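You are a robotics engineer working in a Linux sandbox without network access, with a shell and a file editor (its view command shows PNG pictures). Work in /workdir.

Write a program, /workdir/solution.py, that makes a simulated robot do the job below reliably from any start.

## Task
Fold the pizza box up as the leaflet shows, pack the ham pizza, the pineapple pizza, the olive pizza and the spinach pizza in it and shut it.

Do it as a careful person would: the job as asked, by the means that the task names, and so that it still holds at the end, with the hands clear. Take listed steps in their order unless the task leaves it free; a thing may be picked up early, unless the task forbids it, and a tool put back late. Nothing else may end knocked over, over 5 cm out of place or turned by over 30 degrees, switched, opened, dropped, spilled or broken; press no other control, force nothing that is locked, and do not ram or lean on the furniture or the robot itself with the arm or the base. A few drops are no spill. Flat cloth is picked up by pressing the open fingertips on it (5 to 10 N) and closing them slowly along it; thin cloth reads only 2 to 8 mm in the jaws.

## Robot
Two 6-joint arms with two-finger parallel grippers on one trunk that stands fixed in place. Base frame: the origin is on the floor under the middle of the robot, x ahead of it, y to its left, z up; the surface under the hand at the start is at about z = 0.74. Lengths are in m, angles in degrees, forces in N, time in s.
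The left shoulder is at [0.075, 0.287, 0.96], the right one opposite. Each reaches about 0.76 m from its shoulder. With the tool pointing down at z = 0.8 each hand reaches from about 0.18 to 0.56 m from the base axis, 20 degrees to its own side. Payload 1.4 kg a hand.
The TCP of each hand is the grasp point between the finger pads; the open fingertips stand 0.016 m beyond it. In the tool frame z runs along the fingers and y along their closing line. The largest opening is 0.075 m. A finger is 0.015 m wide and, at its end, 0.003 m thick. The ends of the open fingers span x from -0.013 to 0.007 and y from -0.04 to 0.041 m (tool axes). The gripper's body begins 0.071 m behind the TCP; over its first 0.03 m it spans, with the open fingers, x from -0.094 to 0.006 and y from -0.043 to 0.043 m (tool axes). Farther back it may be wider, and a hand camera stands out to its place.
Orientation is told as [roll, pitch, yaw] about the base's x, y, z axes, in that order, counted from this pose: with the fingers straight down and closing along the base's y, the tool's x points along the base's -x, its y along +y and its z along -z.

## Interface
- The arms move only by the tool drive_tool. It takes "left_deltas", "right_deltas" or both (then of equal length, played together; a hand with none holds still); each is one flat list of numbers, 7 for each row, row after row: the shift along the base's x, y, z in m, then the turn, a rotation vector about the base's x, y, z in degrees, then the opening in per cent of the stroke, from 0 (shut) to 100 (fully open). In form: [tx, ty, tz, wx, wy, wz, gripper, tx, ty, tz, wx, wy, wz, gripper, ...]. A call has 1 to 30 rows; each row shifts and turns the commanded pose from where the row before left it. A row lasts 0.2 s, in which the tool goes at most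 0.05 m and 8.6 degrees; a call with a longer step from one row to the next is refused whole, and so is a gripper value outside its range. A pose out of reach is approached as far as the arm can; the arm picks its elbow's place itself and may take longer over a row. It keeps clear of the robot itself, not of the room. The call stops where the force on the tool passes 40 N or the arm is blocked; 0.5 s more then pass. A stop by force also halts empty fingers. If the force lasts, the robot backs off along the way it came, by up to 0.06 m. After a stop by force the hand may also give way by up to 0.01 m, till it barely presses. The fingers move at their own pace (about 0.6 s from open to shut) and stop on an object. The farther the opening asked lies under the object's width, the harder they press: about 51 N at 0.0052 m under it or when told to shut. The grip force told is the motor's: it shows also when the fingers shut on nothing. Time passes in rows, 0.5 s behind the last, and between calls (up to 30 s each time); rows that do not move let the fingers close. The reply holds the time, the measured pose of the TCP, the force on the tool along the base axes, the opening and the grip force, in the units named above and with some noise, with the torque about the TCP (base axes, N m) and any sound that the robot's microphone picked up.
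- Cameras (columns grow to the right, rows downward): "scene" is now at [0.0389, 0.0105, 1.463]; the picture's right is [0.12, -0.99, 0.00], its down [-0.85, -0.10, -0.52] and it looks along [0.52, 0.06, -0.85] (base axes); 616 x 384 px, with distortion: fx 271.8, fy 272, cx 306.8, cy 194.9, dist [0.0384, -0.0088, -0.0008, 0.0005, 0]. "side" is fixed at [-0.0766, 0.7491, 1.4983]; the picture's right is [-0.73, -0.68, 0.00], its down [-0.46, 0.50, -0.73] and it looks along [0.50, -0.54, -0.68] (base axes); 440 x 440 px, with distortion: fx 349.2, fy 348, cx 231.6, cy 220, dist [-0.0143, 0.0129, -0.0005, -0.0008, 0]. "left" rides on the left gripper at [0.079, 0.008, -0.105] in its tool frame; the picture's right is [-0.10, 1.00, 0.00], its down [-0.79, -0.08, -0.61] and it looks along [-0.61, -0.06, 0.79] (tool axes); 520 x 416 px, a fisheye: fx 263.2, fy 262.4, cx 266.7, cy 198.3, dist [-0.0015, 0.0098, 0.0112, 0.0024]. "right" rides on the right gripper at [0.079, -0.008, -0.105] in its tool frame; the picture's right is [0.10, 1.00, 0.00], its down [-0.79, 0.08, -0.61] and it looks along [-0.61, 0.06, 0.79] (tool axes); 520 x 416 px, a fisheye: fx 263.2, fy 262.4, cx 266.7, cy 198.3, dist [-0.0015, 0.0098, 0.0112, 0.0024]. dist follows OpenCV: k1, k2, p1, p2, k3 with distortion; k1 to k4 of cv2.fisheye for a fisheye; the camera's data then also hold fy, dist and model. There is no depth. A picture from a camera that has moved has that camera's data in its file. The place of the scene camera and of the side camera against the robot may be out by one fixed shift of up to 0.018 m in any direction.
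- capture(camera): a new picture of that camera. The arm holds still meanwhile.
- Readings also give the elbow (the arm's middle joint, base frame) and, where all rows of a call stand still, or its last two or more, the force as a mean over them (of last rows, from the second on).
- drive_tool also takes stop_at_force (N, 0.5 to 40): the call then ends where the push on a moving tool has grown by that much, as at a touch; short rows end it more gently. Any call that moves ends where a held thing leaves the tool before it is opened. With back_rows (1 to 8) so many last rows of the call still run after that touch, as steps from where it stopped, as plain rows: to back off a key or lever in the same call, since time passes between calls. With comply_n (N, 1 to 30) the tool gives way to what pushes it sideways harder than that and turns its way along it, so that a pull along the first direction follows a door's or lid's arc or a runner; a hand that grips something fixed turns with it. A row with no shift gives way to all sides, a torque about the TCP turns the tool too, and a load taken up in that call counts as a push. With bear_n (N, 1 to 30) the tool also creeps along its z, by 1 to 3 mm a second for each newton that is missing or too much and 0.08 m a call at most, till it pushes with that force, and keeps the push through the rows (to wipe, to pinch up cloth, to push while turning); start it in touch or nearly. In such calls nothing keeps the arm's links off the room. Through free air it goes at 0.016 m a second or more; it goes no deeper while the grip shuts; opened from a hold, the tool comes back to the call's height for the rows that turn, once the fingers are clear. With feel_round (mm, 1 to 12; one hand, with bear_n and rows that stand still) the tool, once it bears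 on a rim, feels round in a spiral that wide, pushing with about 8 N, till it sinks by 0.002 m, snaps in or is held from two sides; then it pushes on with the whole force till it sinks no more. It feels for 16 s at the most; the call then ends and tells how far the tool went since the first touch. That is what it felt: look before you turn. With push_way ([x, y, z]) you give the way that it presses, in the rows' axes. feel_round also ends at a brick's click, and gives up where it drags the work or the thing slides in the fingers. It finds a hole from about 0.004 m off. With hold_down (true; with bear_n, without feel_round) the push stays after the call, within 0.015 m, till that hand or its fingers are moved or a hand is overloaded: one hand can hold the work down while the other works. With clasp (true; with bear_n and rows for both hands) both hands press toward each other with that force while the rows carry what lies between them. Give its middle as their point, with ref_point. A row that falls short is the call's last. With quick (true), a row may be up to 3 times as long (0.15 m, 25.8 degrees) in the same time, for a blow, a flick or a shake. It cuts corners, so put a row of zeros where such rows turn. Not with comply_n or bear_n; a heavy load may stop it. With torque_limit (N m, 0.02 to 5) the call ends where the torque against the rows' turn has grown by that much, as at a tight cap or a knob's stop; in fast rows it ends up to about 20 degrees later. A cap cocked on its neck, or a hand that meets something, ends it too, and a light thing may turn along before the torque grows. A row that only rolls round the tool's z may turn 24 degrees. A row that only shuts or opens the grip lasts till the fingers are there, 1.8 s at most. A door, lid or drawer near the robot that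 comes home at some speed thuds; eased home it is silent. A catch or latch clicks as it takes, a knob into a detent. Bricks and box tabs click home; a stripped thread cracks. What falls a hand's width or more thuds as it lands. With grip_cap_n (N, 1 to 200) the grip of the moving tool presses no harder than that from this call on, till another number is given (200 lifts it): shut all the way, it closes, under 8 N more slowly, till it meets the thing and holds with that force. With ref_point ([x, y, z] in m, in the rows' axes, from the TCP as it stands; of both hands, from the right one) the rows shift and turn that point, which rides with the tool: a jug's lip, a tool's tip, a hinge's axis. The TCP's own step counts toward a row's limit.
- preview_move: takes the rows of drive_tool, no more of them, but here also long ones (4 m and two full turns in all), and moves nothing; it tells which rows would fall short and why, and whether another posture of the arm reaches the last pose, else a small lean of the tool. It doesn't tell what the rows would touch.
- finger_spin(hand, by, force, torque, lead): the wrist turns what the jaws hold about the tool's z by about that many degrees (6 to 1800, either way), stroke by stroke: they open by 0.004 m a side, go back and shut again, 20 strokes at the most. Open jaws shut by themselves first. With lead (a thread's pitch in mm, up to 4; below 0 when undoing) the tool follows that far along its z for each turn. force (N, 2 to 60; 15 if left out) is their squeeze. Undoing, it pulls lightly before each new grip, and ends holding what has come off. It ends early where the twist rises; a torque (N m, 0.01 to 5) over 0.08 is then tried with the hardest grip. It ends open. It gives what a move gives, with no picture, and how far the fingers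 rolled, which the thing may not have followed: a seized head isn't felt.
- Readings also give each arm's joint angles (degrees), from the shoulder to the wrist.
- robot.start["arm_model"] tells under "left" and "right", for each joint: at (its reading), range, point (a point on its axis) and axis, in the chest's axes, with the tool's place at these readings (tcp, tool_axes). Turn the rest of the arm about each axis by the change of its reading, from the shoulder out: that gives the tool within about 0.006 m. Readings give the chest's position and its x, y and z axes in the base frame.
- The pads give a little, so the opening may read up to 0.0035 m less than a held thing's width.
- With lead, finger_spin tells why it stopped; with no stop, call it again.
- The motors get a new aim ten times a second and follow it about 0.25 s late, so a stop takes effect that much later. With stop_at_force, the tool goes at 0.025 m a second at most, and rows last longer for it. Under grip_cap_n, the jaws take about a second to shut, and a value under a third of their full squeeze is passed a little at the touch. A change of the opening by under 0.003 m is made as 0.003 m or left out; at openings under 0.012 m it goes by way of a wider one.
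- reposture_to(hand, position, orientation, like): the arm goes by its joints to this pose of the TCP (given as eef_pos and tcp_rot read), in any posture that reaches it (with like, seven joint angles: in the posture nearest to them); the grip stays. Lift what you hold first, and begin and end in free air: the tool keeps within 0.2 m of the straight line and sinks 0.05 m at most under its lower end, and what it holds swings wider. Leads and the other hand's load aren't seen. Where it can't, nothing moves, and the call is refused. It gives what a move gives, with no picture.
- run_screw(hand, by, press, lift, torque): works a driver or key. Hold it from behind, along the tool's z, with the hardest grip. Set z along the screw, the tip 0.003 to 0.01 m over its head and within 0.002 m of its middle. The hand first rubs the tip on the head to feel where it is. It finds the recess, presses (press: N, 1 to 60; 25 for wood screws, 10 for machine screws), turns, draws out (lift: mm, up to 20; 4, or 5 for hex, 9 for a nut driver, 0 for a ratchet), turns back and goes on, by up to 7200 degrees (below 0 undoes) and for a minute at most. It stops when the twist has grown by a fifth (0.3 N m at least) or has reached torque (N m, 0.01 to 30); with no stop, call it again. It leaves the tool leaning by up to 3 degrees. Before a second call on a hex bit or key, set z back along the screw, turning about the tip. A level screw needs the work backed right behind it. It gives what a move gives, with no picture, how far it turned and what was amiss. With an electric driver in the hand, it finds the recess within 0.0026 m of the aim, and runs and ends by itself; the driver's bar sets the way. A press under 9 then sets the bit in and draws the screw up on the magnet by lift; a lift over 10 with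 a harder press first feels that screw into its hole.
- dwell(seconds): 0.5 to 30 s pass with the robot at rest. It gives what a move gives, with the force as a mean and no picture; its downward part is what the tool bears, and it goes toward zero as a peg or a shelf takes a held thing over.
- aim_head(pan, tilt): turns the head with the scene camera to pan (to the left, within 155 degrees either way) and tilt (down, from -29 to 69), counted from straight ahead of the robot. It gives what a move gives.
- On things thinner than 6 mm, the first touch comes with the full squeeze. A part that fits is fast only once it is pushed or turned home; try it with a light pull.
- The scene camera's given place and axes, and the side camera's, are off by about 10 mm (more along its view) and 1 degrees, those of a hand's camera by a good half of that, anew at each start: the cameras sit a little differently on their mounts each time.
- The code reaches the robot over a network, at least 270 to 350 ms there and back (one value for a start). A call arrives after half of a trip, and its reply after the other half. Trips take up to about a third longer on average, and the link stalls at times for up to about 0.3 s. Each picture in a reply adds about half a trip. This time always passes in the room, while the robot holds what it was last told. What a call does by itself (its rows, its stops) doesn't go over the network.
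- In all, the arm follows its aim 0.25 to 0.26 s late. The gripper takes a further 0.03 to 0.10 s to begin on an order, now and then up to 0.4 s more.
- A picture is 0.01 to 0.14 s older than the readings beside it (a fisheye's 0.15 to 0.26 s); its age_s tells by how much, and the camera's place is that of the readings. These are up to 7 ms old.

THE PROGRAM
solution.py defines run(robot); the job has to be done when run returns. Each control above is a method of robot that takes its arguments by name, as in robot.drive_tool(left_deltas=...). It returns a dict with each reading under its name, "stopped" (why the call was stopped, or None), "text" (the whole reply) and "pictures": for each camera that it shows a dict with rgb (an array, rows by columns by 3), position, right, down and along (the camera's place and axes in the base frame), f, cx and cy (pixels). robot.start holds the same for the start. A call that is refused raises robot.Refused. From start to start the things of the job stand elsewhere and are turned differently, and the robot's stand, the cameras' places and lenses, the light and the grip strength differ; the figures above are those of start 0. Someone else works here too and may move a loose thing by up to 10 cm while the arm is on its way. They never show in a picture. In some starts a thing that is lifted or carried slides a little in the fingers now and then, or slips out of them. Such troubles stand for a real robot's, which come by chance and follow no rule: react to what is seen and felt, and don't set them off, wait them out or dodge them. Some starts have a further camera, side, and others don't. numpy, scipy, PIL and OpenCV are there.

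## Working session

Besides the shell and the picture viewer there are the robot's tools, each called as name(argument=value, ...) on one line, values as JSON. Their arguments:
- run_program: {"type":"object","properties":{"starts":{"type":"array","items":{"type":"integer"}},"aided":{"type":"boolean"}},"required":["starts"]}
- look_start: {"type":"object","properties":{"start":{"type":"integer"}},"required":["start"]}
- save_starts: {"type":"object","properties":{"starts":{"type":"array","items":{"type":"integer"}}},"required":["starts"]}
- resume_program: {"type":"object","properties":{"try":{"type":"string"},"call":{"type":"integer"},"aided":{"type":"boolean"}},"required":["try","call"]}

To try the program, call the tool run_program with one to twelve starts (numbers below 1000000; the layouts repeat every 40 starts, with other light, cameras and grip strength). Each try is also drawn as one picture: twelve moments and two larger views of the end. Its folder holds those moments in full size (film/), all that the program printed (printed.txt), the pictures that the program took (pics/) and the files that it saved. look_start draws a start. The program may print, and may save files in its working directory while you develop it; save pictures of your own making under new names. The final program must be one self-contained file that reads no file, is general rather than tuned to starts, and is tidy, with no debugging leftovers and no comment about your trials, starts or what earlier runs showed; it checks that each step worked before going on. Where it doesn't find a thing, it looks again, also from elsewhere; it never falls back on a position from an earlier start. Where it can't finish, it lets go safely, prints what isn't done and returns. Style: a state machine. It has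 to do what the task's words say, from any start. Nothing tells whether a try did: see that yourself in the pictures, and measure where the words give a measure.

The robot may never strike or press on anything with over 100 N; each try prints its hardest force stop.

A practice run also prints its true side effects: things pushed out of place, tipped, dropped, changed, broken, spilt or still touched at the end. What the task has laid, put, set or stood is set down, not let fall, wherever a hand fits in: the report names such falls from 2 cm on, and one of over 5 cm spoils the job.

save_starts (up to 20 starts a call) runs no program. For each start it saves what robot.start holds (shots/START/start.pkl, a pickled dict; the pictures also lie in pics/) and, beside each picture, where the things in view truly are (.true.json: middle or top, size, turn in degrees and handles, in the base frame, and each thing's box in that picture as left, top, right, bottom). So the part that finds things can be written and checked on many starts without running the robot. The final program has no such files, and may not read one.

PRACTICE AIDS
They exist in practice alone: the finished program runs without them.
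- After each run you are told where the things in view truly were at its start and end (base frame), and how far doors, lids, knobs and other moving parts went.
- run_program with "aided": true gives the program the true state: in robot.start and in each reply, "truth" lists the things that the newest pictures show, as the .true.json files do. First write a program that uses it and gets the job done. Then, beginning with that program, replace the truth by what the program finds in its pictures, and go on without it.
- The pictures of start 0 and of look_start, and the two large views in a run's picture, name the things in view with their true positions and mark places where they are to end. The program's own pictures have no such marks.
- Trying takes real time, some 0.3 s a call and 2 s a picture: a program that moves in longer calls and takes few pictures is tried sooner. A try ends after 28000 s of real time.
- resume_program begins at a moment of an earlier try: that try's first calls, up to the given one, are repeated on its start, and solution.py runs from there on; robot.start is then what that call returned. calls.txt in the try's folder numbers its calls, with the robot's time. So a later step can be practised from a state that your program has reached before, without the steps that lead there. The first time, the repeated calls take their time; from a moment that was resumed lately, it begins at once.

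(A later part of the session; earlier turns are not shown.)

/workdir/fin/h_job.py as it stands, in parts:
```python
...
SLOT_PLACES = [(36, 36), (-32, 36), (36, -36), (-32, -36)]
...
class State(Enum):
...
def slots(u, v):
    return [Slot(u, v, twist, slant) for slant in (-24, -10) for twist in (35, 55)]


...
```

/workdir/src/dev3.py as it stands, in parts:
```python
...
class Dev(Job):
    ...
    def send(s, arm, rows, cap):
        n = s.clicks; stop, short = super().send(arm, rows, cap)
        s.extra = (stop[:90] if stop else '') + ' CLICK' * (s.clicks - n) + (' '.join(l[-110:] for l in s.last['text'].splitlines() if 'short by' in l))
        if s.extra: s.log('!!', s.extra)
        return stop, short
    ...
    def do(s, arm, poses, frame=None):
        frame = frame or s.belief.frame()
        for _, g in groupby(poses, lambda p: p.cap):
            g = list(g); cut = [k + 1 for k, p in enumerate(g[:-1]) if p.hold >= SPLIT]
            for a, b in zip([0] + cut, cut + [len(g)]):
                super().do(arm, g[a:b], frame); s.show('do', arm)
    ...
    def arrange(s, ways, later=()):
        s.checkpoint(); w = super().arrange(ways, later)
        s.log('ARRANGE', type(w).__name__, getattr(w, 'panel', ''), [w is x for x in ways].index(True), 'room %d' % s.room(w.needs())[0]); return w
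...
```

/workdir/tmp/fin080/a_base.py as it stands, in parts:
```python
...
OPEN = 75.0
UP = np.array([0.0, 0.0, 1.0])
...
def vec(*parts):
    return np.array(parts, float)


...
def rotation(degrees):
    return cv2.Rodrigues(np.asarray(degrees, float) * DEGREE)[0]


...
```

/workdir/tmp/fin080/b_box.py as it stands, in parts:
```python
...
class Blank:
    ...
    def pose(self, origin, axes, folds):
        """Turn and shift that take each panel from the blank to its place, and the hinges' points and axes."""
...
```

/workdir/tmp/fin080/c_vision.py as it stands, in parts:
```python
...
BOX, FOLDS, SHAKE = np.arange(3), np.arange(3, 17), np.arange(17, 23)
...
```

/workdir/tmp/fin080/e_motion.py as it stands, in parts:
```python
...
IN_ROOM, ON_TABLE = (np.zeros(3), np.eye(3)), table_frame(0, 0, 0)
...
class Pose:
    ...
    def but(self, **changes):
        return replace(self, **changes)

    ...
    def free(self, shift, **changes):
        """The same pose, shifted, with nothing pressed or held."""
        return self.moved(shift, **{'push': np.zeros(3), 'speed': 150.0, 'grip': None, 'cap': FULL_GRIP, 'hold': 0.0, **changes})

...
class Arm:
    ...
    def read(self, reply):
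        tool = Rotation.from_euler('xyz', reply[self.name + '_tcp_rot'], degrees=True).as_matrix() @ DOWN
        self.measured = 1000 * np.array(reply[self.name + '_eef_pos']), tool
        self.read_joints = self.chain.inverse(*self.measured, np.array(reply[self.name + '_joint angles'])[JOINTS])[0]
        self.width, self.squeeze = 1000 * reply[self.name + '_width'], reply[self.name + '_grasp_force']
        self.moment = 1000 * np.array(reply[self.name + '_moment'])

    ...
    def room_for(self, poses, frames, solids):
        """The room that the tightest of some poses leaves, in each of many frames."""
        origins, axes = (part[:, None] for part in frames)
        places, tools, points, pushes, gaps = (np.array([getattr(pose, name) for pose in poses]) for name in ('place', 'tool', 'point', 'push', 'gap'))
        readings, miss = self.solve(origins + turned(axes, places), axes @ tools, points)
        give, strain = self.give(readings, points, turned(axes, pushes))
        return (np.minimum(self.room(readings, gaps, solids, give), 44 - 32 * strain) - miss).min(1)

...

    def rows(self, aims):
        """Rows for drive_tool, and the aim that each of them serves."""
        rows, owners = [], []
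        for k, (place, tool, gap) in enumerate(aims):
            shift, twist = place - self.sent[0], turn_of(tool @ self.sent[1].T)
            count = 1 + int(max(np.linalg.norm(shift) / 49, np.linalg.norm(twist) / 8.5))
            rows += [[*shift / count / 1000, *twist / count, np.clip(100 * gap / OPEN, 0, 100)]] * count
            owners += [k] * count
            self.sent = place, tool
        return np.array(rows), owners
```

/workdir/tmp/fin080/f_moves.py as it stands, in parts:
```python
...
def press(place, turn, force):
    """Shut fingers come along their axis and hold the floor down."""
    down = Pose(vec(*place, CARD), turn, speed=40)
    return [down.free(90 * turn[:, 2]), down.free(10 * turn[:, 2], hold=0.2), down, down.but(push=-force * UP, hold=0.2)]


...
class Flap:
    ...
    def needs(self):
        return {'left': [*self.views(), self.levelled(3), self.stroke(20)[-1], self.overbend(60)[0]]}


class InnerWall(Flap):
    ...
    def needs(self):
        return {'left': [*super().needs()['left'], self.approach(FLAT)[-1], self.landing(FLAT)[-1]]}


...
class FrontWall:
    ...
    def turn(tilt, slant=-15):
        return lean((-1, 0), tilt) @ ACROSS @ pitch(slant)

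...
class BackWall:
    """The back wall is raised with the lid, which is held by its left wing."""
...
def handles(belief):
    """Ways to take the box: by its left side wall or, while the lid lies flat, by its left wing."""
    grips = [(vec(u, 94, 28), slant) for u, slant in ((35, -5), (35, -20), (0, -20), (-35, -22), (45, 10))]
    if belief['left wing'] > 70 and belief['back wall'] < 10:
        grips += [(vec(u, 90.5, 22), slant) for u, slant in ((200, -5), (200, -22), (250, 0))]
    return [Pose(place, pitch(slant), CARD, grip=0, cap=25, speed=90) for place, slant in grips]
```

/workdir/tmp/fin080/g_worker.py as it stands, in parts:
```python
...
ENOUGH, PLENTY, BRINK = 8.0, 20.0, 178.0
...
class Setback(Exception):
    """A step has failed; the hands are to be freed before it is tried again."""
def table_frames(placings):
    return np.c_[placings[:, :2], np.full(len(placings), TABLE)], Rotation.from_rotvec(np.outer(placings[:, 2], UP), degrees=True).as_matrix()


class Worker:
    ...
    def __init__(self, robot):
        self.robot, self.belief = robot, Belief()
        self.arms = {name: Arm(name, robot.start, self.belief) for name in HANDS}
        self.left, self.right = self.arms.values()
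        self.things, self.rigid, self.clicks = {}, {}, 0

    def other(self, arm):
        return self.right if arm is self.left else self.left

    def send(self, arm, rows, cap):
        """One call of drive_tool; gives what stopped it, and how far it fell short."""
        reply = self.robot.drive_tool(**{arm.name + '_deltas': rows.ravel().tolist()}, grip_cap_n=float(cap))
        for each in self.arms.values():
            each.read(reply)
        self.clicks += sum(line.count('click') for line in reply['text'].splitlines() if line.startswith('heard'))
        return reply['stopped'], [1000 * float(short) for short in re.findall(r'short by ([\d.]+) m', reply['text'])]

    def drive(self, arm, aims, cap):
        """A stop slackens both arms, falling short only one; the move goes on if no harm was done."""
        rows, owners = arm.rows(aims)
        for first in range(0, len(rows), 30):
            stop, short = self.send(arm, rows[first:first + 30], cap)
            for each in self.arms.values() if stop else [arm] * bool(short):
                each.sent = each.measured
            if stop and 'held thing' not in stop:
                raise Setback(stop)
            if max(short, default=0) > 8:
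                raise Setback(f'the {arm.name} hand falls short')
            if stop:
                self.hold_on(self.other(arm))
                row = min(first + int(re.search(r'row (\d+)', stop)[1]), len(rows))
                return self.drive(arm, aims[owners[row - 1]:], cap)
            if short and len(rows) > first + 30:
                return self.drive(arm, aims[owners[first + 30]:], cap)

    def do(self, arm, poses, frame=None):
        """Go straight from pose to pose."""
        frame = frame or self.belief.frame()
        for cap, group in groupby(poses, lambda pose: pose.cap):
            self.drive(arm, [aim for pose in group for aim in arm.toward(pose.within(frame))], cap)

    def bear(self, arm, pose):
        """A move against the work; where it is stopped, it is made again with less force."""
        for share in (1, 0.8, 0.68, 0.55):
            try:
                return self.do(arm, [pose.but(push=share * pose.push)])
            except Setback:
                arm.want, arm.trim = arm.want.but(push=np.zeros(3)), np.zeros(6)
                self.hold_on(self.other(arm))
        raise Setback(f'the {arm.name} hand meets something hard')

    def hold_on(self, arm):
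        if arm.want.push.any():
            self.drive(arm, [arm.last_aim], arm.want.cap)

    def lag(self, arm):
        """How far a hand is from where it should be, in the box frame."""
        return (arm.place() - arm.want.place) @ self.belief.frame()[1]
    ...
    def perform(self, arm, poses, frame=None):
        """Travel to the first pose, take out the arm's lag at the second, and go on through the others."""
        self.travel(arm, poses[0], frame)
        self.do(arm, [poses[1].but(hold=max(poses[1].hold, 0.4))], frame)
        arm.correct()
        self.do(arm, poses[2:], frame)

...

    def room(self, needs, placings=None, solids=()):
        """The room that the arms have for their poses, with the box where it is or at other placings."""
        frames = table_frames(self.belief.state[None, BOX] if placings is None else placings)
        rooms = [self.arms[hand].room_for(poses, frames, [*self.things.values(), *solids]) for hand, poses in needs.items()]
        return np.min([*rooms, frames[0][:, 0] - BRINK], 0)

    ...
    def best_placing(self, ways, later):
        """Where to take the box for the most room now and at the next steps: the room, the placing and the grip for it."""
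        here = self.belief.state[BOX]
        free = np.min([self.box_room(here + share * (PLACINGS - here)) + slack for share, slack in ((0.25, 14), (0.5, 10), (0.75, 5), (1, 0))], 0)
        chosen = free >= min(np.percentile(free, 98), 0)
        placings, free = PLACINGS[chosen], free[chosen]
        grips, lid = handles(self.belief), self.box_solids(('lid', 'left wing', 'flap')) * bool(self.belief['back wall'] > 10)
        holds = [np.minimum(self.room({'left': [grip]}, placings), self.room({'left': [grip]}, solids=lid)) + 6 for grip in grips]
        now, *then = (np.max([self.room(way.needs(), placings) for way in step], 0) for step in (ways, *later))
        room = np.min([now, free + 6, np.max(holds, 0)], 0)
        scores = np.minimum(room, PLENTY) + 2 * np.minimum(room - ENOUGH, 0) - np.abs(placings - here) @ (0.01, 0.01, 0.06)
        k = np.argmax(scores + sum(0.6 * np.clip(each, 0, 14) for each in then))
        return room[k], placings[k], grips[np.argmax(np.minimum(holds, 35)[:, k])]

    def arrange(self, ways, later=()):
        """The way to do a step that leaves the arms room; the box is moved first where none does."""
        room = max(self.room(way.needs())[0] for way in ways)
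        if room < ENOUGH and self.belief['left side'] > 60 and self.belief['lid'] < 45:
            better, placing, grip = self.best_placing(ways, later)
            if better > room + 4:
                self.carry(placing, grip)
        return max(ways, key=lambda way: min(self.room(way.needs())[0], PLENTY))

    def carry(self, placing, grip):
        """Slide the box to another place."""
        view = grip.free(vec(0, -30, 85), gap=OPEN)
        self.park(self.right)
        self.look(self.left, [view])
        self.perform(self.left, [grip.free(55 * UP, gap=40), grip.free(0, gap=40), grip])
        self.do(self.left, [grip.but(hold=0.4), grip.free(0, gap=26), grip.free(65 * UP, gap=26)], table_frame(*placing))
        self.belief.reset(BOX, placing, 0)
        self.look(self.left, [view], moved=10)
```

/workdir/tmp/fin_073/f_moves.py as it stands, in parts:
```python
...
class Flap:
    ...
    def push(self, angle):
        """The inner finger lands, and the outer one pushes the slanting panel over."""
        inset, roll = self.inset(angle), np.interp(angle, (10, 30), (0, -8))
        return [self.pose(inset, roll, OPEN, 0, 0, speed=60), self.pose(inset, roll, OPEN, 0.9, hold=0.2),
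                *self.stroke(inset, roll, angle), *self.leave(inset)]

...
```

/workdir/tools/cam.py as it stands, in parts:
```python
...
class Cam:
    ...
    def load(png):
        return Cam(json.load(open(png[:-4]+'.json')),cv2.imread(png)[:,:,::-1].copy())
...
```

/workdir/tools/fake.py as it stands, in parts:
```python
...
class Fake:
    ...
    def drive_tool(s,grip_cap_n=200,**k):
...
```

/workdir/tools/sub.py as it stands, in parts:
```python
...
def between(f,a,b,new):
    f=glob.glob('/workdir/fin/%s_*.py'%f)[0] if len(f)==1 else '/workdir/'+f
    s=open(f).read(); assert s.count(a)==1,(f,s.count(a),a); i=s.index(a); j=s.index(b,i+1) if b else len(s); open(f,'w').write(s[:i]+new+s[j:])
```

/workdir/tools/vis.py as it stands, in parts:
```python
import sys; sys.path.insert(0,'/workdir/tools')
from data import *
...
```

```bash
cd /workdir; cat > tmp/ed85.py <<'EOF'
import sys
sys.path.insert(0,'/workdir/tools'); from sub import *
between('g', "    def send(self, arm, rows, cap):", "    def do(self, arm, poses", '''    def send(self, arm, rows, cap):
        """One call of drive_tool; gives what stopped it, and the row that fell short with how far."""
        reply = self.robot.drive_tool(**{arm.name + '_deltas': rows.ravel().tolist()}, grip_cap_n=float(cap))
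        for each in self.arms.values():
            each.read(reply)
        self.clock = reply['clock']
        self.clicks += sum(line.count('click') for line in reply['text'].splitlines() if line.startswith('heard'))
        short = re.search(r'row (\\d+): .*?short by ([\\d.]+) m', reply['text'])
        return reply['stopped'], short and (int(short[1]), 1000 * float(short[2]))

    def drive(self, arm, aims, cap):
        """A stop slackens both arms, and a row that falls short ends its call; the move goes on if no harm was done."""
        rows, owners = arm.rows(aims)
        for first in range(0, len(rows), 30):
            stop, short = self.send(arm, rows[first:first + 30], cap)
            if stop:
                for each in self.arms.values():
                    each.sent = each.measured
                if 'held thing' not in stop:
                    raise Setback(stop)
                self.hold_on(self.other(arm))
                played = min(first + int(re.search(r'row (\\d+)', stop)[1]), len(rows))
                return self.drive(arm, aims[owners[played - 1]:], cap)
            if short:
                played, miss = first + short[0], short[1]
                arm.take_back(rows[played:], miss)
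                if miss > 8:
                    raise Setback(f'the {arm.name} hand falls short')
                return self.drive(arm, aims[owners[played - 1] + 1:], cap)

''')
sub('g', "        self.things, self.rigid, self.clicks = {}, {}, 0\n", "        self.things, self.rigid, self.clicks, self.clock = {}, {}, 0, 0\n")
sub('e', "    def rows(self, aims):", '''    def take_back(self, rows, miss):
        """Take rows off the count that were not played; unless it is held up, the arm shows where it has been sent."""
        place, tool = self.sent
        for row in rows[::-1]:
            place, tool = place - 1000 * row[:3], rotation(-row[3:6]) @ tool
        self.sent = (place, tool) if np.linalg.norm(place - self.measured[0]) > miss + 15 else self.measured

    def rows(self, aims):''')
sub('g', """    def hold_on(self, arm):
        if arm.want.push.any():
            self.drive(arm, [arm.last_aim], arm.want.cap)
""", """    def hold_on(self, arm):
        \"\"\"Build the push up again that a stop has slackened.\"\"\"
        if arm.want.push.any():
            pose, arm.want = arm.want, arm.want.but(push=np.zeros(3))
            self.bear(arm, pose, IN_ROOM)
""")
sub('g', "    def bear(self, arm, pose):", "    def bear(self, arm, pose, frame=None):")
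sub('g', "[pose.but(push=share * pose.push)])", "[pose.but(push=share * pose.push)], frame)")
sub('f', "down.free(10 * turn[:, 2], hold=0.2)", "down.free(16 * turn[:, 2], hold=0.2)")
sub('g', "    def room(self, needs, placings=None, solids=()):", "    def room(self, needs, placings=None):")
sub('g', "frames, [*self.things.values(), *solids]) for hand", "frames, self.things.values()) for hand")
sub('g', """        holds = [np.minimum(self.room({'left': [grip]}, placings), self.room({'left': [grip]}, solids=lid)) + 6 for grip in grips]
""", """        takes = [self.left.room_for(taking(grip), table_frames(here[None]), [*self.things.values(), *lid]) for grip in grips]
        holds = [np.minimum(self.room({'left': [grip]}, placings), take) + 6 for grip, take in zip(grips, takes)]
""")
sub('g', "        self.perform(self.left, [grip.free(55 * UP, gap=40), grip.free(0, gap=40), grip])\n", "        self.perform(self.left, taking(grip))\n")
sub('f', """for place, slant in grips]""", """for place, slant in grips]


def taking(grip):
    return [grip.free(55 * UP, gap=40), grip.free(0, gap=40), grip]""")
between('g', "    def arrange(self, ways, later=()):", "    def carry(self, placing, grip):", '''    def arrange(self, ways, later=()):
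        """The way to do a step that leaves the arms room; where none does the box is moved first, and again if it ends amiss."""
        movable = self.belief['left side'] > 60 and self.belief['lid'] < 45
        for least in (ENOUGH, 0, -8):
            room = max(self.room(way.needs())[0] for way in ways)
            if room >= least or not movable:
                break
            better, placing, grip = self.best_placing(ways, later)
            if better <= room + 4:
                break
            self.carry(placing, grip)
        return max(ways, key=lambda way: min(self.room(way.needs())[0], PLENTY))

''')
EOF
python3 tmp/ed85.py; grep -n "def rotation" -A3 fin/a_base.py; cat > tools/atck.py <<'EOF'
import sys; sys.path.insert(0,'/workdir/tools')
from vis import *
np.set_printoptions(precision=0,suppress=True,linewidth=200)
class P(Job):
    def carry(s,placing,grip):
        print('   carry',s.belief.state[BOX],'->',placing,grip.place,round(np.degrees(np.arcsin(grip.turn[0,2])))); s.belief.state[BOX]=placing
def job_at(run,n):
    ck=min(pickle.load(open(f'/workdir/runs/{run}/ck.pkl','rb')),key=lambda c:abs(c['n']-n))
    j=P(types.SimpleNamespace(start=ck['start'])); j.belief.state,j.belief.spread=ck['belief']; j.__dict__.update(ck['job']); j.state=State[ck['state']]
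    return j
def cks(run): return pickle.load(open(f'/workdir/runs/{run}/ck.pkl','rb'))
EOF
cat > tmp/t1.py <<'EOF'
import sys; sys.path.insert(0,'/workdir/tools')
from atck import *
for run,n in (('080_start107',795),('080_start102',866)):
    j=job_at(run,n); here=j.belief.state[BOX].copy(); print(run,here)
    for g in handles(j.belief): print('  ',g.place,round(np.degrees(np.arcsin(g.turn[0,2]))),[round(j.left.room_for([p],table_frames(here[None]),j.things.values())[0]) for p in [g.free(vec(0,-30,85),gap=OPEN)]+taking(g)])
    w=j.arrange([BackWall()],[slots(*SLOT_PLACES[0]),slots(*SLOT_PLACES[-1])])
    for dx in (-10,0,5,10,15,20): print(dx,j.room(w.needs(),j.belief.state[None,BOX]+(dx,0,0)),end=' ')
    print()
EOF
python3 tmp/t1.py
```

```text
42:def rotation(degrees):
43-    return cv2.Rodrigues(np.asarray(degrees, float) * DEGREE)[0]
44-
45-
080_start107 [174.  51.  21.]
   [35. 94. 28.] -5 [5, -7, -18, -12]
   [35. 94. 28.] -20 [5, -9, -30, -23]
   [ 0. 94. 28.] -20 [2, -26, -47, -47]
   [-35.  94.  28.] -22 [2, -27, -67, -65]
   [45. 94. 28.] 10 [7, 1, 1, 8]
   [200.  90.  22.] -5 [44, 44, 44, 44]
   [200.  90.  22.] -22 [43, 22, 12, 12]
   [250.  90.  22.] 0 [44, 44, 44, 44]
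   carry [174.  51.  21.] -> [340.  20.  20.] [200.  90.  22.] -5
-10 [20.] 0 [28.] 5 [26.] 10 [24.] 15 [24.] 20 [23.] 
080_start102 [193.  72.  39.]
   [35. 94. 28.] -5 [-7, -24, -42, -32]
   [35. 94. 28.] -20 [-2, -23, -44, -33]
   [ 0. 94. 28.] -20 [-11, -23, -57, -46]
   [-35.  94.  28.] -22 [0, -31, -74, -67]
   [45. 94. 28.] 10 [-12, -22, -32, -21]
   [200.  90.  22.] -5 [41, 21, 21, 21]
   [200.  90.  22.] -22 [18, -4, -10, -10]
   [250.  90.  22.] 0 [44, 44, 44, 44]
   carry [193.  72.  39.] -> [360. 160.  10.] [200.  90.  22.] -5
-10 [10.] 0 [19.] 5 [16.] 10 [-1.] 15 [-57.] 20 [-4.] 
```

```bash
cd /workdir && cat build.sh && wc -l fin/* && cat fin/h_job.py
```

```text
#!/bin/bash
# build.sh STOP_AFTER MAX_SETBACKS SPLIT   (no arguments: the final program)
cd /workdir; cat fin/[a-h]_*.py > solution.py
if [ -n "$1" ]; then cat src/dev3.py >> solution.py; echo "STOP_AFTER, MAX_SETBACKS, SPLIT = '$1', ${2:-2}, ${3:-5}" >> solution.py; [ -f exp3.py ] && cat exp3.py >> solution.py; fi
python3 -m py_compile solution.py && wc -l solution.py
  128 fin/a_base.py
  102 fin/b_box.py
  294 fin/c_vision.py
   95 fin/d_scene.py
  215 fin/e_motion.py
  368 fin/f_moves.py
  227 fin/g_worker.py
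  505 fin/h_job.py
 1934 total


# ---------------------------------------------------------------- the job

SLOT_PLACES = [(36, 36), (-32, 36), (36, -36), (-32, -36)]
LOCKED = {'left side': 89, 'right side': 89, 'left front ear': 90, 'right front ear': 90, 'front wall': 89, 'wall top': 87, 'inner wall': 92}
ATTEMPTS, STROKES = 6, 12
AJAR, SHUT, FLUSH = 166, 174, 178


class State(Enum):
    SURVEY = 'finding the blank, the pizzas and the leaflet'
    SIDES = 'raising the side walls'
    SECOND_HAND = 'sighting the right hand in'
    EARS = 'folding the ears in'
    INNER_WALL = 'creasing the inner wall'
    FRONT_WALL = 'raising the front wall'
    LOCK = 'locking the inner wall over the ears'
    LID_EDGES = 'folding up the wings and the flap of the lid'
    BACK_WALL = 'raising the back wall'
    PACK = 'packing the pizzas'
    SHUT = 'shutting the lid'
    DONE = 'done'


def slots(u, v):
    return [Slot(u, v, twist, slant) for slant in (-24, -10) for twist in (35, 55)]


class Job(Worker):
    """The state machine: each state does its step, checks it and names the next state."""

    def __init__(self, robot):
        super().__init__(robot)
        self.state, self.setbacks = State.SURVEY, Counter()
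        self.board, self.folded, self.packed = None, set(), []

    def run(self):
        while self.state is not State.DONE:
            if self.setbacks[self.state] >= ATTEMPTS:
                states = list(State)
                print('Not done:', '; '.join(state.value for state in states[states.index(self.state):-1]) + '.')
                return
            self.step()
        print('The box is folded, packed and shut.')

    def step(self):
        try:
            if self.setbacks[self.state] and self.state is not State.SURVEY:
                self.find_things()
            self.state = getattr(self, self.state.name.lower())()
        except Exception as setback:
            print(f'Setback in {self.state.value}: {setback}')
            self.setbacks[self.state] += 1
            self.free_hands()

    def free_hands(self):
        """Let go, rise and park; a hand that is stopped on the way tries again from where it is."""
        for arm, _ in product(self.arms.values(), range(3)):
            arm.relax()
            try:
                if arm.want.place[2] < TABLE + 150:
                    gap = min(arm.width + 20, OPEN) if arm.width > 1.5 else 0
                    away = 100 * unit(arm.want.turn[:, 2] + UP)
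                    away[0] = max(away[0], 230 - arm.want.place[0])
                    self.do(arm, [arm.want.but(gap=gap, hold=0.4), arm.want.free(away, gap=gap)], IN_ROOM)
                self.park(arm)
            except (Setback, self.robot.Refused):
                continue

    def find_things(self):
        """Find the box, the board and the leaflet with the head, turned another way if need be; gives the picture that shows them."""
        for pan, tilt in ((18, 58), (5, 52), (30, 64)):
            self.robot.aim_head(pan=pan, tilt=tilt)
            self.robot.dwell(seconds=0.5)
            picture = self.picture()
            self.belief.loosen(MOUNT['scene'], (1, 1, 1, 0.2, 0.2, 0.2))
            if self.sight_box(picture) and self.place_things(picture):
                return picture
        return None

    def sight_box(self, picture):
        """Fit the box to the head's picture: where it was last, where its silhouette stands out, or round about."""
        last, found = self.belief.state[BOX], find_box(picture, self.belief)
        around = [last + 75 * vec(cos(bearing), sin(bearing), 0) for bearing in range(0, 360, 60)]
        sought = {'back wall': (40, 88), 'lid': (10, 30, 55, 88)} if self.state is State.SHUT else None
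        for placing in [last, found, *around] if self.things else [found]:
            self.belief.reset(BOX, placing, (12, 12, 3))
            if self.study([picture], sought, sure=0.6 if sought else 0.7):
                return True
        self.belief.reset(BOX, last, (12, 12, 3))
        return False

    def place_things(self, picture):
        self.belief.place(picture)
        (board, board_score), (leaflet, leaflet_score) = find_board(picture), find_leaflet(picture)
        if board_score > 0.45:
            self.board = table_frame(*board)
            self.things['board'] = block(self.board, (-BOARD / 2, -BOARD / 2, -99), (BOARD / 2, BOARD / 2, BOARD_TOP))
            self.things['pizzas'] = block(self.board, (-74, -74, -99), (74, 74, BOARD_TOP + PIZZA_TOP))
        if leaflet_score > 0.7:
            origin, axes = table_frame(*leaflet)
            normals, offsets = self.things['leaflet'] = block((origin, axes), (0, 0, -99), LEAFLET)
            normals[3] = axes @ unit(vec(-1, 0, LEAFLET_SLOPE))
            offsets[3] = normals[3] @ origin
        return len(self.things) == 3

    def survey(self):
        self.belief.reset(np.arange(len(DOUBT)), 0, DOUBT)
        self.things = {}
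        for arm in self.arms.values():
            self.park(arm)
        picture = self.find_things()
        if not picture:
            raise Setback('the box, the board and the leaflet are not all in sight')
        self.calibrate(self.left)
        self.place_things(picture)
        return State.SIDES

    def angles(self, *likely):
        """The angles at which a panel is sought: any, once something has gone wrong."""
        return ANY_ANGLE if self.setbacks[self.state] else likely

    def bend(self, panel):
        """Pictures tell the turn of the inner wall, but hardly which of its two creases has made it."""
        return self.belief[panel] + self.belief['wall top'] * (panel == 'inner wall')

    def fold(self, flaps, later=()):
        """Stroke a panel over until it stays at its angle; gives the pictures that show it there."""
        panel, stuck, misses, overbends = flaps[0].panel, False, 0, 0
        flap = self.arrange(flaps, later)
        self.look(self.left, flap.views(), panel if self.setbacks[self.state] else None)
        for _ in range(STROKES):
            angle = self.bend(panel)
            if self.room(flap.needs())[0] < 0:
                flap = self.arrange(flaps, later)
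            gap = self.stroke(flap, 0 if stuck else angle, misses)
            most = 104 if gap < 40 else np.clip(2.5 * angle + 40, 44, 104)
            pictures = self.look(self.left, flap.views(), panel, np.arange(2, most, 8), moved=7)
            stuck = gap < 20 and self.bend(panel) < STEEP
            misses += self.bend(panel) < FLAT
            overbends += self.bend(panel) > 0.65 * flap.goal and (gap < 20 or angle > 0.8 * flap.goal)
            if self.bend(panel) >= flap.goal - flap.slack * min(overbends, 2) - 2 * max(overbends - 2, 0):
                self.folded.add(panel)
                return pictures
            if misses >= STROKES / 2:
                break
        raise Setback(f'the {panel} does not stay up')

    def stance(self, flap):
        """How far inside the crease the inner finger stands, the hand's roll and its gap."""
        arm, (origin, axes) = self.left, self.belief.frame()
        tip, upright = (arm.place(finger=flap.pose(0, 0, 0).finger) - origin) @ axes, arm.want.turn[:, 2] @ axes
        return (flap.hinge - tip) @ flap.out, np.arctan2(upright @ flap.out, upright[2]) / DEGREE, arm.width

    def stroke(self, flap, angle, misses):
        """Gives the gap that the jaws have closed to; a stop on the way only cuts the stroke short."""
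        arm = self.left
        self.perform(arm, flap.approach(angle))
        try:
            if angle >= FLAT:
                self.do(arm, flap.stroke(angle))
            elif self.catch_edge(flap, misses):
                self.do(arm, flap.lift(self.stance(flap)[0], arm.width, misses))
            if flap.is_over(angle, arm.width):
                self.do(arm, flap.overbend(angle))
        except Setback:
            arm.relax()
        stance = self.stance(flap)
        self.do(arm, flap.leave(*stance))
        return stance[2]

    def catch_edge(self, aimed, misses):
        """Land astride a flat panel and close the jaws till they meet its edge, if need be a little farther in or out."""
        arm, roll = self.left, 2.4
        for inward in ((0, 0, 4), (0, 4, -3))[misses % 2]:
            flap = replace(aimed, hinge=aimed.hinge - inward * aimed.out)
            self.do(arm, [flap.levelled(roll).free(-3 * UP, speed=60)])
            roll = self.level(flap, roll)
            self.do(arm, [flap.pinch(roll)])
            if arm.width > flap.width + 5:
                return True
            slipped = self.stance(flap)[0] < flap.inset(0) - 12
            self.do(arm, [flap.pose(self.stance(flap)[0], roll, arm.width, 0, 8), flap.levelled(roll).free(6 * UP)])
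            roll += -0.8 if slipped else 1.0
        return False

    def level(self, flap, roll):
        """The roll at which both fingertips bear."""
        arm = self.left
        for step in (0.7, 0.7, 0.7, 0.5, 0.4, 0):
            self.do(arm, [flap.levelled(roll)])
            share = 0.5 - arm.moment @ self.belief.frame()[1] @ np.cross(UP, flap.out) / (flap.force * arm.width)
            if 0.3 < share < 0.9:
                break
            roll += step * np.sign(0.5 - share)
        return roll

    def fold_each(self, steps, later=()):
        for k, flaps in enumerate(steps):
            if flaps[0].panel not in self.folded:
                self.fold(flaps, [*steps[k + 1:], *later])

    def sides(self):
        self.fold_each([side_walls(LEFT), side_walls(RIGHT)], [[Ear(side, BACK)] for side in (LEFT, RIGHT)])
        return State.SECOND_HAND

    def second_hand(self):
        self.arrange([Ear(RIGHT, BACK)], [[Ear(LEFT, BACK)]])
        self.park(self.left)
        self.calibrate(self.right)
        return State.EARS

    def ears(self):
        ears = [Ear(RIGHT, BACK), Ear(LEFT, BACK), Ear(RIGHT, FRONT), Ear(LEFT, FRONT)]
        steps = [[ear] for ear in ears] + [inner_walls(), hooks()]
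        for k, ear in enumerate(ears):
            if self.belief[ear.panel] < ear.goal - 4:
                self.arrange([ear], steps[k + 1:k + 3])
                self.fold_ear(ear)
        return State.INNER_WALL

    def fold_ear(self, ear):
        arm, helper = self.arms[ear.hand], self.arms[ear.helper]
        self.park(helper)
        self.look(arm, ear.views(), ear.panel, self.angles(-12, -3))
        self.hold(helper, ear.holder())
        sweeps = pinches = 0
        while self.belief[ear.panel] < ear.goal - 2 * min(pinches, 3):
            if max(sweeps, pinches) >= 4:
                raise Setback(f'the {ear.panel} does not stay in')
            if self.belief[ear.panel] < 38:
                self.perform(arm, ear.sweep())
                self.look(arm, ear.views(), ear.panel, range(0, 80, 8))
                sweeps += 1
            else:
                self.perform(arm, ear.pinch(4 * pinches))
                self.look(arm, ear.views(), ear.panel, range(44, 110, 8))
                pinches += 1
        self.let_go(helper)

    def inner_wall(self):
        self.park(self.right)
        pictures = self.fold(inner_walls(), [hooks(), [FrontWall()]])
        self.study(pictures, {'wall top': (8, 75), 'inner wall': (10, 45, 80)})
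        return State.FRONT_WALL

    def front_wall(self):
        """The fingers can't take the front wall while the inner wall leans far out over it."""
        if self.setbacks[self.state] and self.belief['front wall'] < FLAT and self.bend('inner wall') < 78:
            self.inner_wall()
        self.fold(hooks(), [[FrontWall()]])
        return State.LOCK

    def lock(self):
        """The tabs are home when both have clicked and the wall stays up."""
        front, views = self.arrange([FrontWall()]), hooks()[0].views()
        self.look(self.left, views, 'front wall', self.angles(self.belief['front wall']))
        for _ in range(3):
            if self.belief['front wall'] < 80:
                self.roll_over(front)
            elif self.clicks < 2:
                self.perform(self.left, front.astride())
            else:
                break
            self.press_home(front)
            self.look(self.left, views, 'front wall', range(42, 92, 8), moved=10)
        if self.belief['front wall'] < 80 or self.clicks < 2 and not self.setbacks[self.state]:
            raise Setback('the tabs do not hold in their slots')
        self.rigid = LOCKED
        for panel, angle in LOCKED.items():
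            self.belief.expect(panel, angle, 1)
        return State.LID_EDGES

    def roll_over(self, front):
        """Raise the front wall and roll the inner wall over; a finger that gets ahead has pushed the box along."""
        arm, rest, play = self.left, max(self.belief['front wall'], 32), vec(1.5, 1.5, 1.5, 4.5, 4.5, 4.5)
        self.clicks = 0
        self.hold(self.right, front.holder())
        self.perform(arm, front.entry(rest))
        for angle in np.linspace(rest, 84, 6):
            self.do(arm, [front.raised(angle, rest)])
            arm.correct(play)
        for pose in front.roll():
            self.bear(arm, pose)
            lag = self.lag(arm)
            if arm.width > pose.gap + 9 or np.linalg.norm(lag) > 20:
                raise Setback('the inner wall does not roll over')
            shift = np.clip(lag[0] - 2, 0, 3) * self.belief.frame()[1][:, 0]
            self.belief.state[BOX[:2]] += shift[:2]
            arm.want = arm.want.moved(shift)
            arm.correct(play)
        for panel, angle in (('front wall', 50), ('wall top', 25), ('inner wall', 87)):
            self.belief.expect(panel, angle, 10)

    def press_home(self, front):
        """Press the double wall down, and work the tabs to and fro over their slots till they click."""
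        arm = self.left
        arm.trim[:] = 0
        for gap, force in ((18, 15), (22, 19), (26, 23)):
            self.bear(arm, front.straddle(gap, force, hold=0.8))
            if arm.place()[2] < TABLE + 9:
                break
        if self.right.want.push.any():
            self.let_go(self.right)
        self.park(self.right)
        for pose in front.lock():
            self.bear(arm, pose)
        palm = pose.but(push=arm.want.push)
        for cap in (5, 5, 8, 8, 12, 18, 25):
            if self.clicks < 2:
                self.bear(arm, palm.but(grip=0, cap=cap))
                self.bear(arm, palm)
        self.do(arm, [arm.want.free(0, gap=12), arm.want.free(0, gap=OPEN, hold=0.4), arm.want.free(95 * UP, gap=OPEN)], IN_ROOM)
        if self.clicks:
            for panel, angle in (('wall top', 88), ('inner wall', 91)):
                self.belief.expect(panel, angle, 1)

    def lid_edges(self):
        """A wing that leans out would land on the side wall, so one that has been brushed is folded once more."""
        self.fold_each([wings(LEFT), wings(RIGHT), lid_flaps()])
        again = wings(RIGHT, back=38)
        wing = max(again, key=lambda way: self.room({'left': way.views()})[0])
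        self.look(self.left, wing.views(), wing.panel, (70, 80, 90, 100))
        if self.belief[wing.panel] < 87 and self.setbacks[self.state] < 3:
            self.fold(again)
        return State.BACK_WALL

    def back_wall(self):
        back = self.arrange([BackWall()], [slots(*SLOT_PLACES[0]), slots(*SLOT_PLACES[-1])])
        self.look(self.left, [back.view()], 'back wall', self.angles(0))
        if self.belief['back wall'] < 15:
            self.hold(self.right, back.holder())
            self.perform(self.left, back.bend())
            self.let_go(self.right)
            self.park(self.right)
            self.study([self.picture(self.left, back.view())], {'back wall': range(0, 60, 10), 'lid': (0, 15, 30)}, moved=8)
        if self.lid_angle() < 20:
            raise Setback('the back wall has not risen')
        return State.PACK

    def lid_angle(self):
        return self.belief['back wall'] + self.belief['lid']

    def footing(self, place):
        """The point of the board, the box's floor or the table that lies under a place."""
        for (origin, axes), half, height in ((self.board, BOARD / 2, BOARD_TOP), (self.belief.frame(), 92, CARD)):
            if np.abs((place[:2] - origin[:2]) @ axes[:2, :2]).max() < half:
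                return vec(*place[:2], TABLE + height)
        return vec(*place[:2], TABLE)

    def spot_pizzas(self, picture, middle, reach):
        """The feet of the pizzas that a picture shows near a place."""
        found = find_pizzas(picture, middle[:2] - reach, middle[:2] + reach, self.footing(middle)[2] - TABLE)
        return [self.footing(place) for place, score in found if score > 0.55]

    def in_box(self, foot):
        origin, axes = self.belief.frame()
        return ((foot - origin) @ axes)[:2]

    def unpacked(self, feet):
        return [foot for foot in feet if all(np.linalg.norm(self.in_box(foot) - place) > 28 for place in self.packed)]

    def find_pizza(self):
        """The nearest pizza that is still to be packed: on the board, or wherever one has come to lie."""
        board, box = self.board[0], self.belief.frame()[0]
        for middle in (board, (board + box) / 2, box, *(board + shift for shift in ((-90, 0, 0), (90, 0, 0), (0, -110, 0))), box - (110, 60, 0)):
            view = Pose(middle + (-5, -5, 165), yaw(35) @ pitch(-10), OPEN)
            found = self.unpacked(self.spot_pizzas(self.picture(self.right, view, IN_ROOM), middle, 170))
            if found:
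                return min(found, key=lambda foot: np.linalg.norm(foot - box)), found
        raise Setback('no pizza is in sight')

    def take_pizza(self, slant):
        """Pick a pizza up, looking once more from just above it; gives the grip."""
        arm, (foot, others) = self.right, self.find_pizza()
        for _ in range(4):
            solids = [self.things['leaflet'], *self.box_solids(NAMES[1:]), *(disc(each) for each in others if np.linalg.norm(each - foot) > 35)]
            grip = max((holding_pizza(foot, twist, slant) for twist in (35, 10, 60, -15, 85, -40)),
                       key=lambda grip: min(arm.room_for([grip.but(gap=OPEN), grip.free(70 * UP)], [part[None] for part in IN_ROOM], solids)[0], 12))
            self.perform(arm, [grip.free(80 * UP, gap=OPEN), grip.free(40 * UP, gap=OPEN)], IN_ROOM)
            others = self.unpacked(self.spot_pizzas(self.picture(arm), foot, 130))
            if not others:
                self.do(arm, [grip.free(100 * UP, gap=OPEN, hold=0.2)], IN_ROOM)
                others = self.unpacked(self.spot_pizzas(self.picture(arm), foot, 130)) or self.find_pizza()[1]
            old, foot = foot, min(others, key=lambda each: np.linalg.norm(each - foot))
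            if np.linalg.norm(foot - old) < 18:
                grip = grip.moved(foot - old)
                self.do(arm, [grip.free(24 * UP, gap=OPEN), grip.free(0, gap=OPEN, speed=60, hold=0.2)], IN_ROOM)
                grip = grip.moved(1.5 * max(arm.place()[2] - grip.place[2] - 3, 0) * UP)
                self.do(arm, [grip.free(0, gap=OPEN), grip.but(hold=1.2), grip.moved(70 * UP, speed=100)], IN_ROOM)
                if self.holds_pizza():
                    return grip
                break
        raise Setback('the pizza is not in the jaws')

    def holds_pizza(self):
        return self.right.want.cap == PIZZA_GRIP and 28 < self.right.width < 58

    def set_down(self, grip, frame):
        self.do(self.right, [grip.moved(45 * UP, hold=0.4)], frame)
        self.right.correct()
        self.do(self.right, [grip.moved(-2 * UP, speed=60, hold=0.4), grip.free(0, gap=62, hold=0.6), grip.free(100 * UP, gap=62)], frame)

    def deliver(self, slot):
        """Bring a pizza over its slot, make sure of the box and set it down; after a mishap it goes back where it lay."""
        arm, above = self.right, slot.pose().moved(80 * UP, speed=120, hold=0.2)
        grip = self.take_pizza(slot.slant)
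        try:
            self.travel(arm, above)
            if not self.study([self.picture(arm)]):
                self.travel(arm, grip.moved(120 * UP, speed=120), IN_ROOM)
                self.find_things()
            self.travel(arm, above)
            if not self.holds_pizza():
                raise Setback('the pizza has slipped out')
        except Setback:
            if self.holds_pizza():
                self.travel(arm, grip.moved(80 * UP, speed=120), IN_ROOM)
                self.set_down(grip, IN_ROOM)
            raise
        self.set_down(slot.pose(), None)

    def pack(self):
        while len(self.packed) < 4:
            free = [place for place in SLOT_PLACES if all(np.linalg.norm(place - each) > 35 for each in self.packed)]
            slot = self.arrange(slots(*free[0]), [slots(*free[-1])])
            self.park(self.left)
            self.deliver(slot)
            picture = self.look(self.right, [slot.view()])[0]
            places = [self.in_box(foot) for foot in self.spot_pizzas(picture, self.belief.frame()[0], 100)]
            places = [place for place in places if np.linalg.norm(place - free[0]) < 20]
            if not places:
                raise Setback('the pizza does not lie in its place')
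            self.packed.append(places[0])
        return State.SHUT

    def lids(self):
        return [Lid(slant, twist, self.belief['back wall'], self.belief['lid']) for slant in (-8, -16) for twist in (80, 60)]

    def sight_lid(self, lid):
        """Measure the lid from before and beside the box, whether it is open, shut or has sprung back."""
        for shift in (0, vec(-20, 0, 30)):
            beside = self.picture(self.right, lid.watch().moved(shift))
            before = self.picture(self.left, lid.view().moved(shift))
            self.belief.loosen(MOUNT['right'], (3, 3, 3, 0.2, 0.2, 0.2))
            if self.study([before, beside], {'back wall': (15, 40, 65, 88), 'lid': range(0, 91, 10)}, moved=10):
                return replace(lid, wall=self.belief['back wall'], lid=self.belief['lid'])
        raise Setback('the lid is not where it should be')

    def shut(self):
        lid = self.sight_lid(self.arrange(self.lids()))
        if self.lid_angle() < AJAR:
            self.close(lid)
            self.sight_lid(lid)
        if AJAR <= self.lid_angle() < FLUSH:
            self.hold(self.left, lid.press())
            self.robot.dwell(seconds=5)
            self.let_go(self.left)
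            self.sight_lid(lid)
        if self.lid_angle() < SHUT:
            raise Setback('the lid does not stay shut')
        for arm in self.arms.values():
            self.park(arm)
        return State.DONE

    def close(self, lid):
        """Draw the lid over and tuck it in; the hand then rises clear of it, however far it has got."""
        arm = self.left
        try:
            self.hold(self.right, lid.holder())
            self.perform(arm, lid.draw())
            self.let_go(self.right)
            self.travel(self.right, lid.watch().but(hold=0.2))
            if not self.follow_lid(140):
                raise Setback('the lid does not come along')
            self.tuck(lid)
            self.do(arm, lid.seat())
        finally:
            arm.relax()
            self.do(arm, [arm.want.free(0, gap=OPEN), arm.want.free((TABLE + 245 - arm.want.place[2]) * UP, gap=OPEN)], IN_ROOM)

    def follow_lid(self, angle):
        """Find the box under the hand that holds its lid; tells whether the lid has come along."""
        self.belief.expect('back wall', 90, 2)
        if self.study([self.picture(self.right)], {'lid': (angle - 105, angle - 93, angle - 81)}, moved=6, sure=0.55):
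            return self.lid_angle() > angle - 16
        return np.linalg.norm(self.lag(self.left)) < 18

    def tuck(self, lid):
        """Steer the flap in behind the front wall; a flap that lands on the wall holds the hand up."""
        arm = self.left
        for inward in (0, 4, 8):
            self.do(arm, lid.lower())
            arm.correct(3)
            self.follow_lid(150)
            self.do(arm, lid.tuck(inward))
            if self.lag(arm)[2] < 8.5 and arm.squeeze < 7:
                return
            self.do(arm, lid.ease(inward))
        raise Setback('the flap does not go in behind the front wall')


def run(robot):
    Job(robot).run()
```

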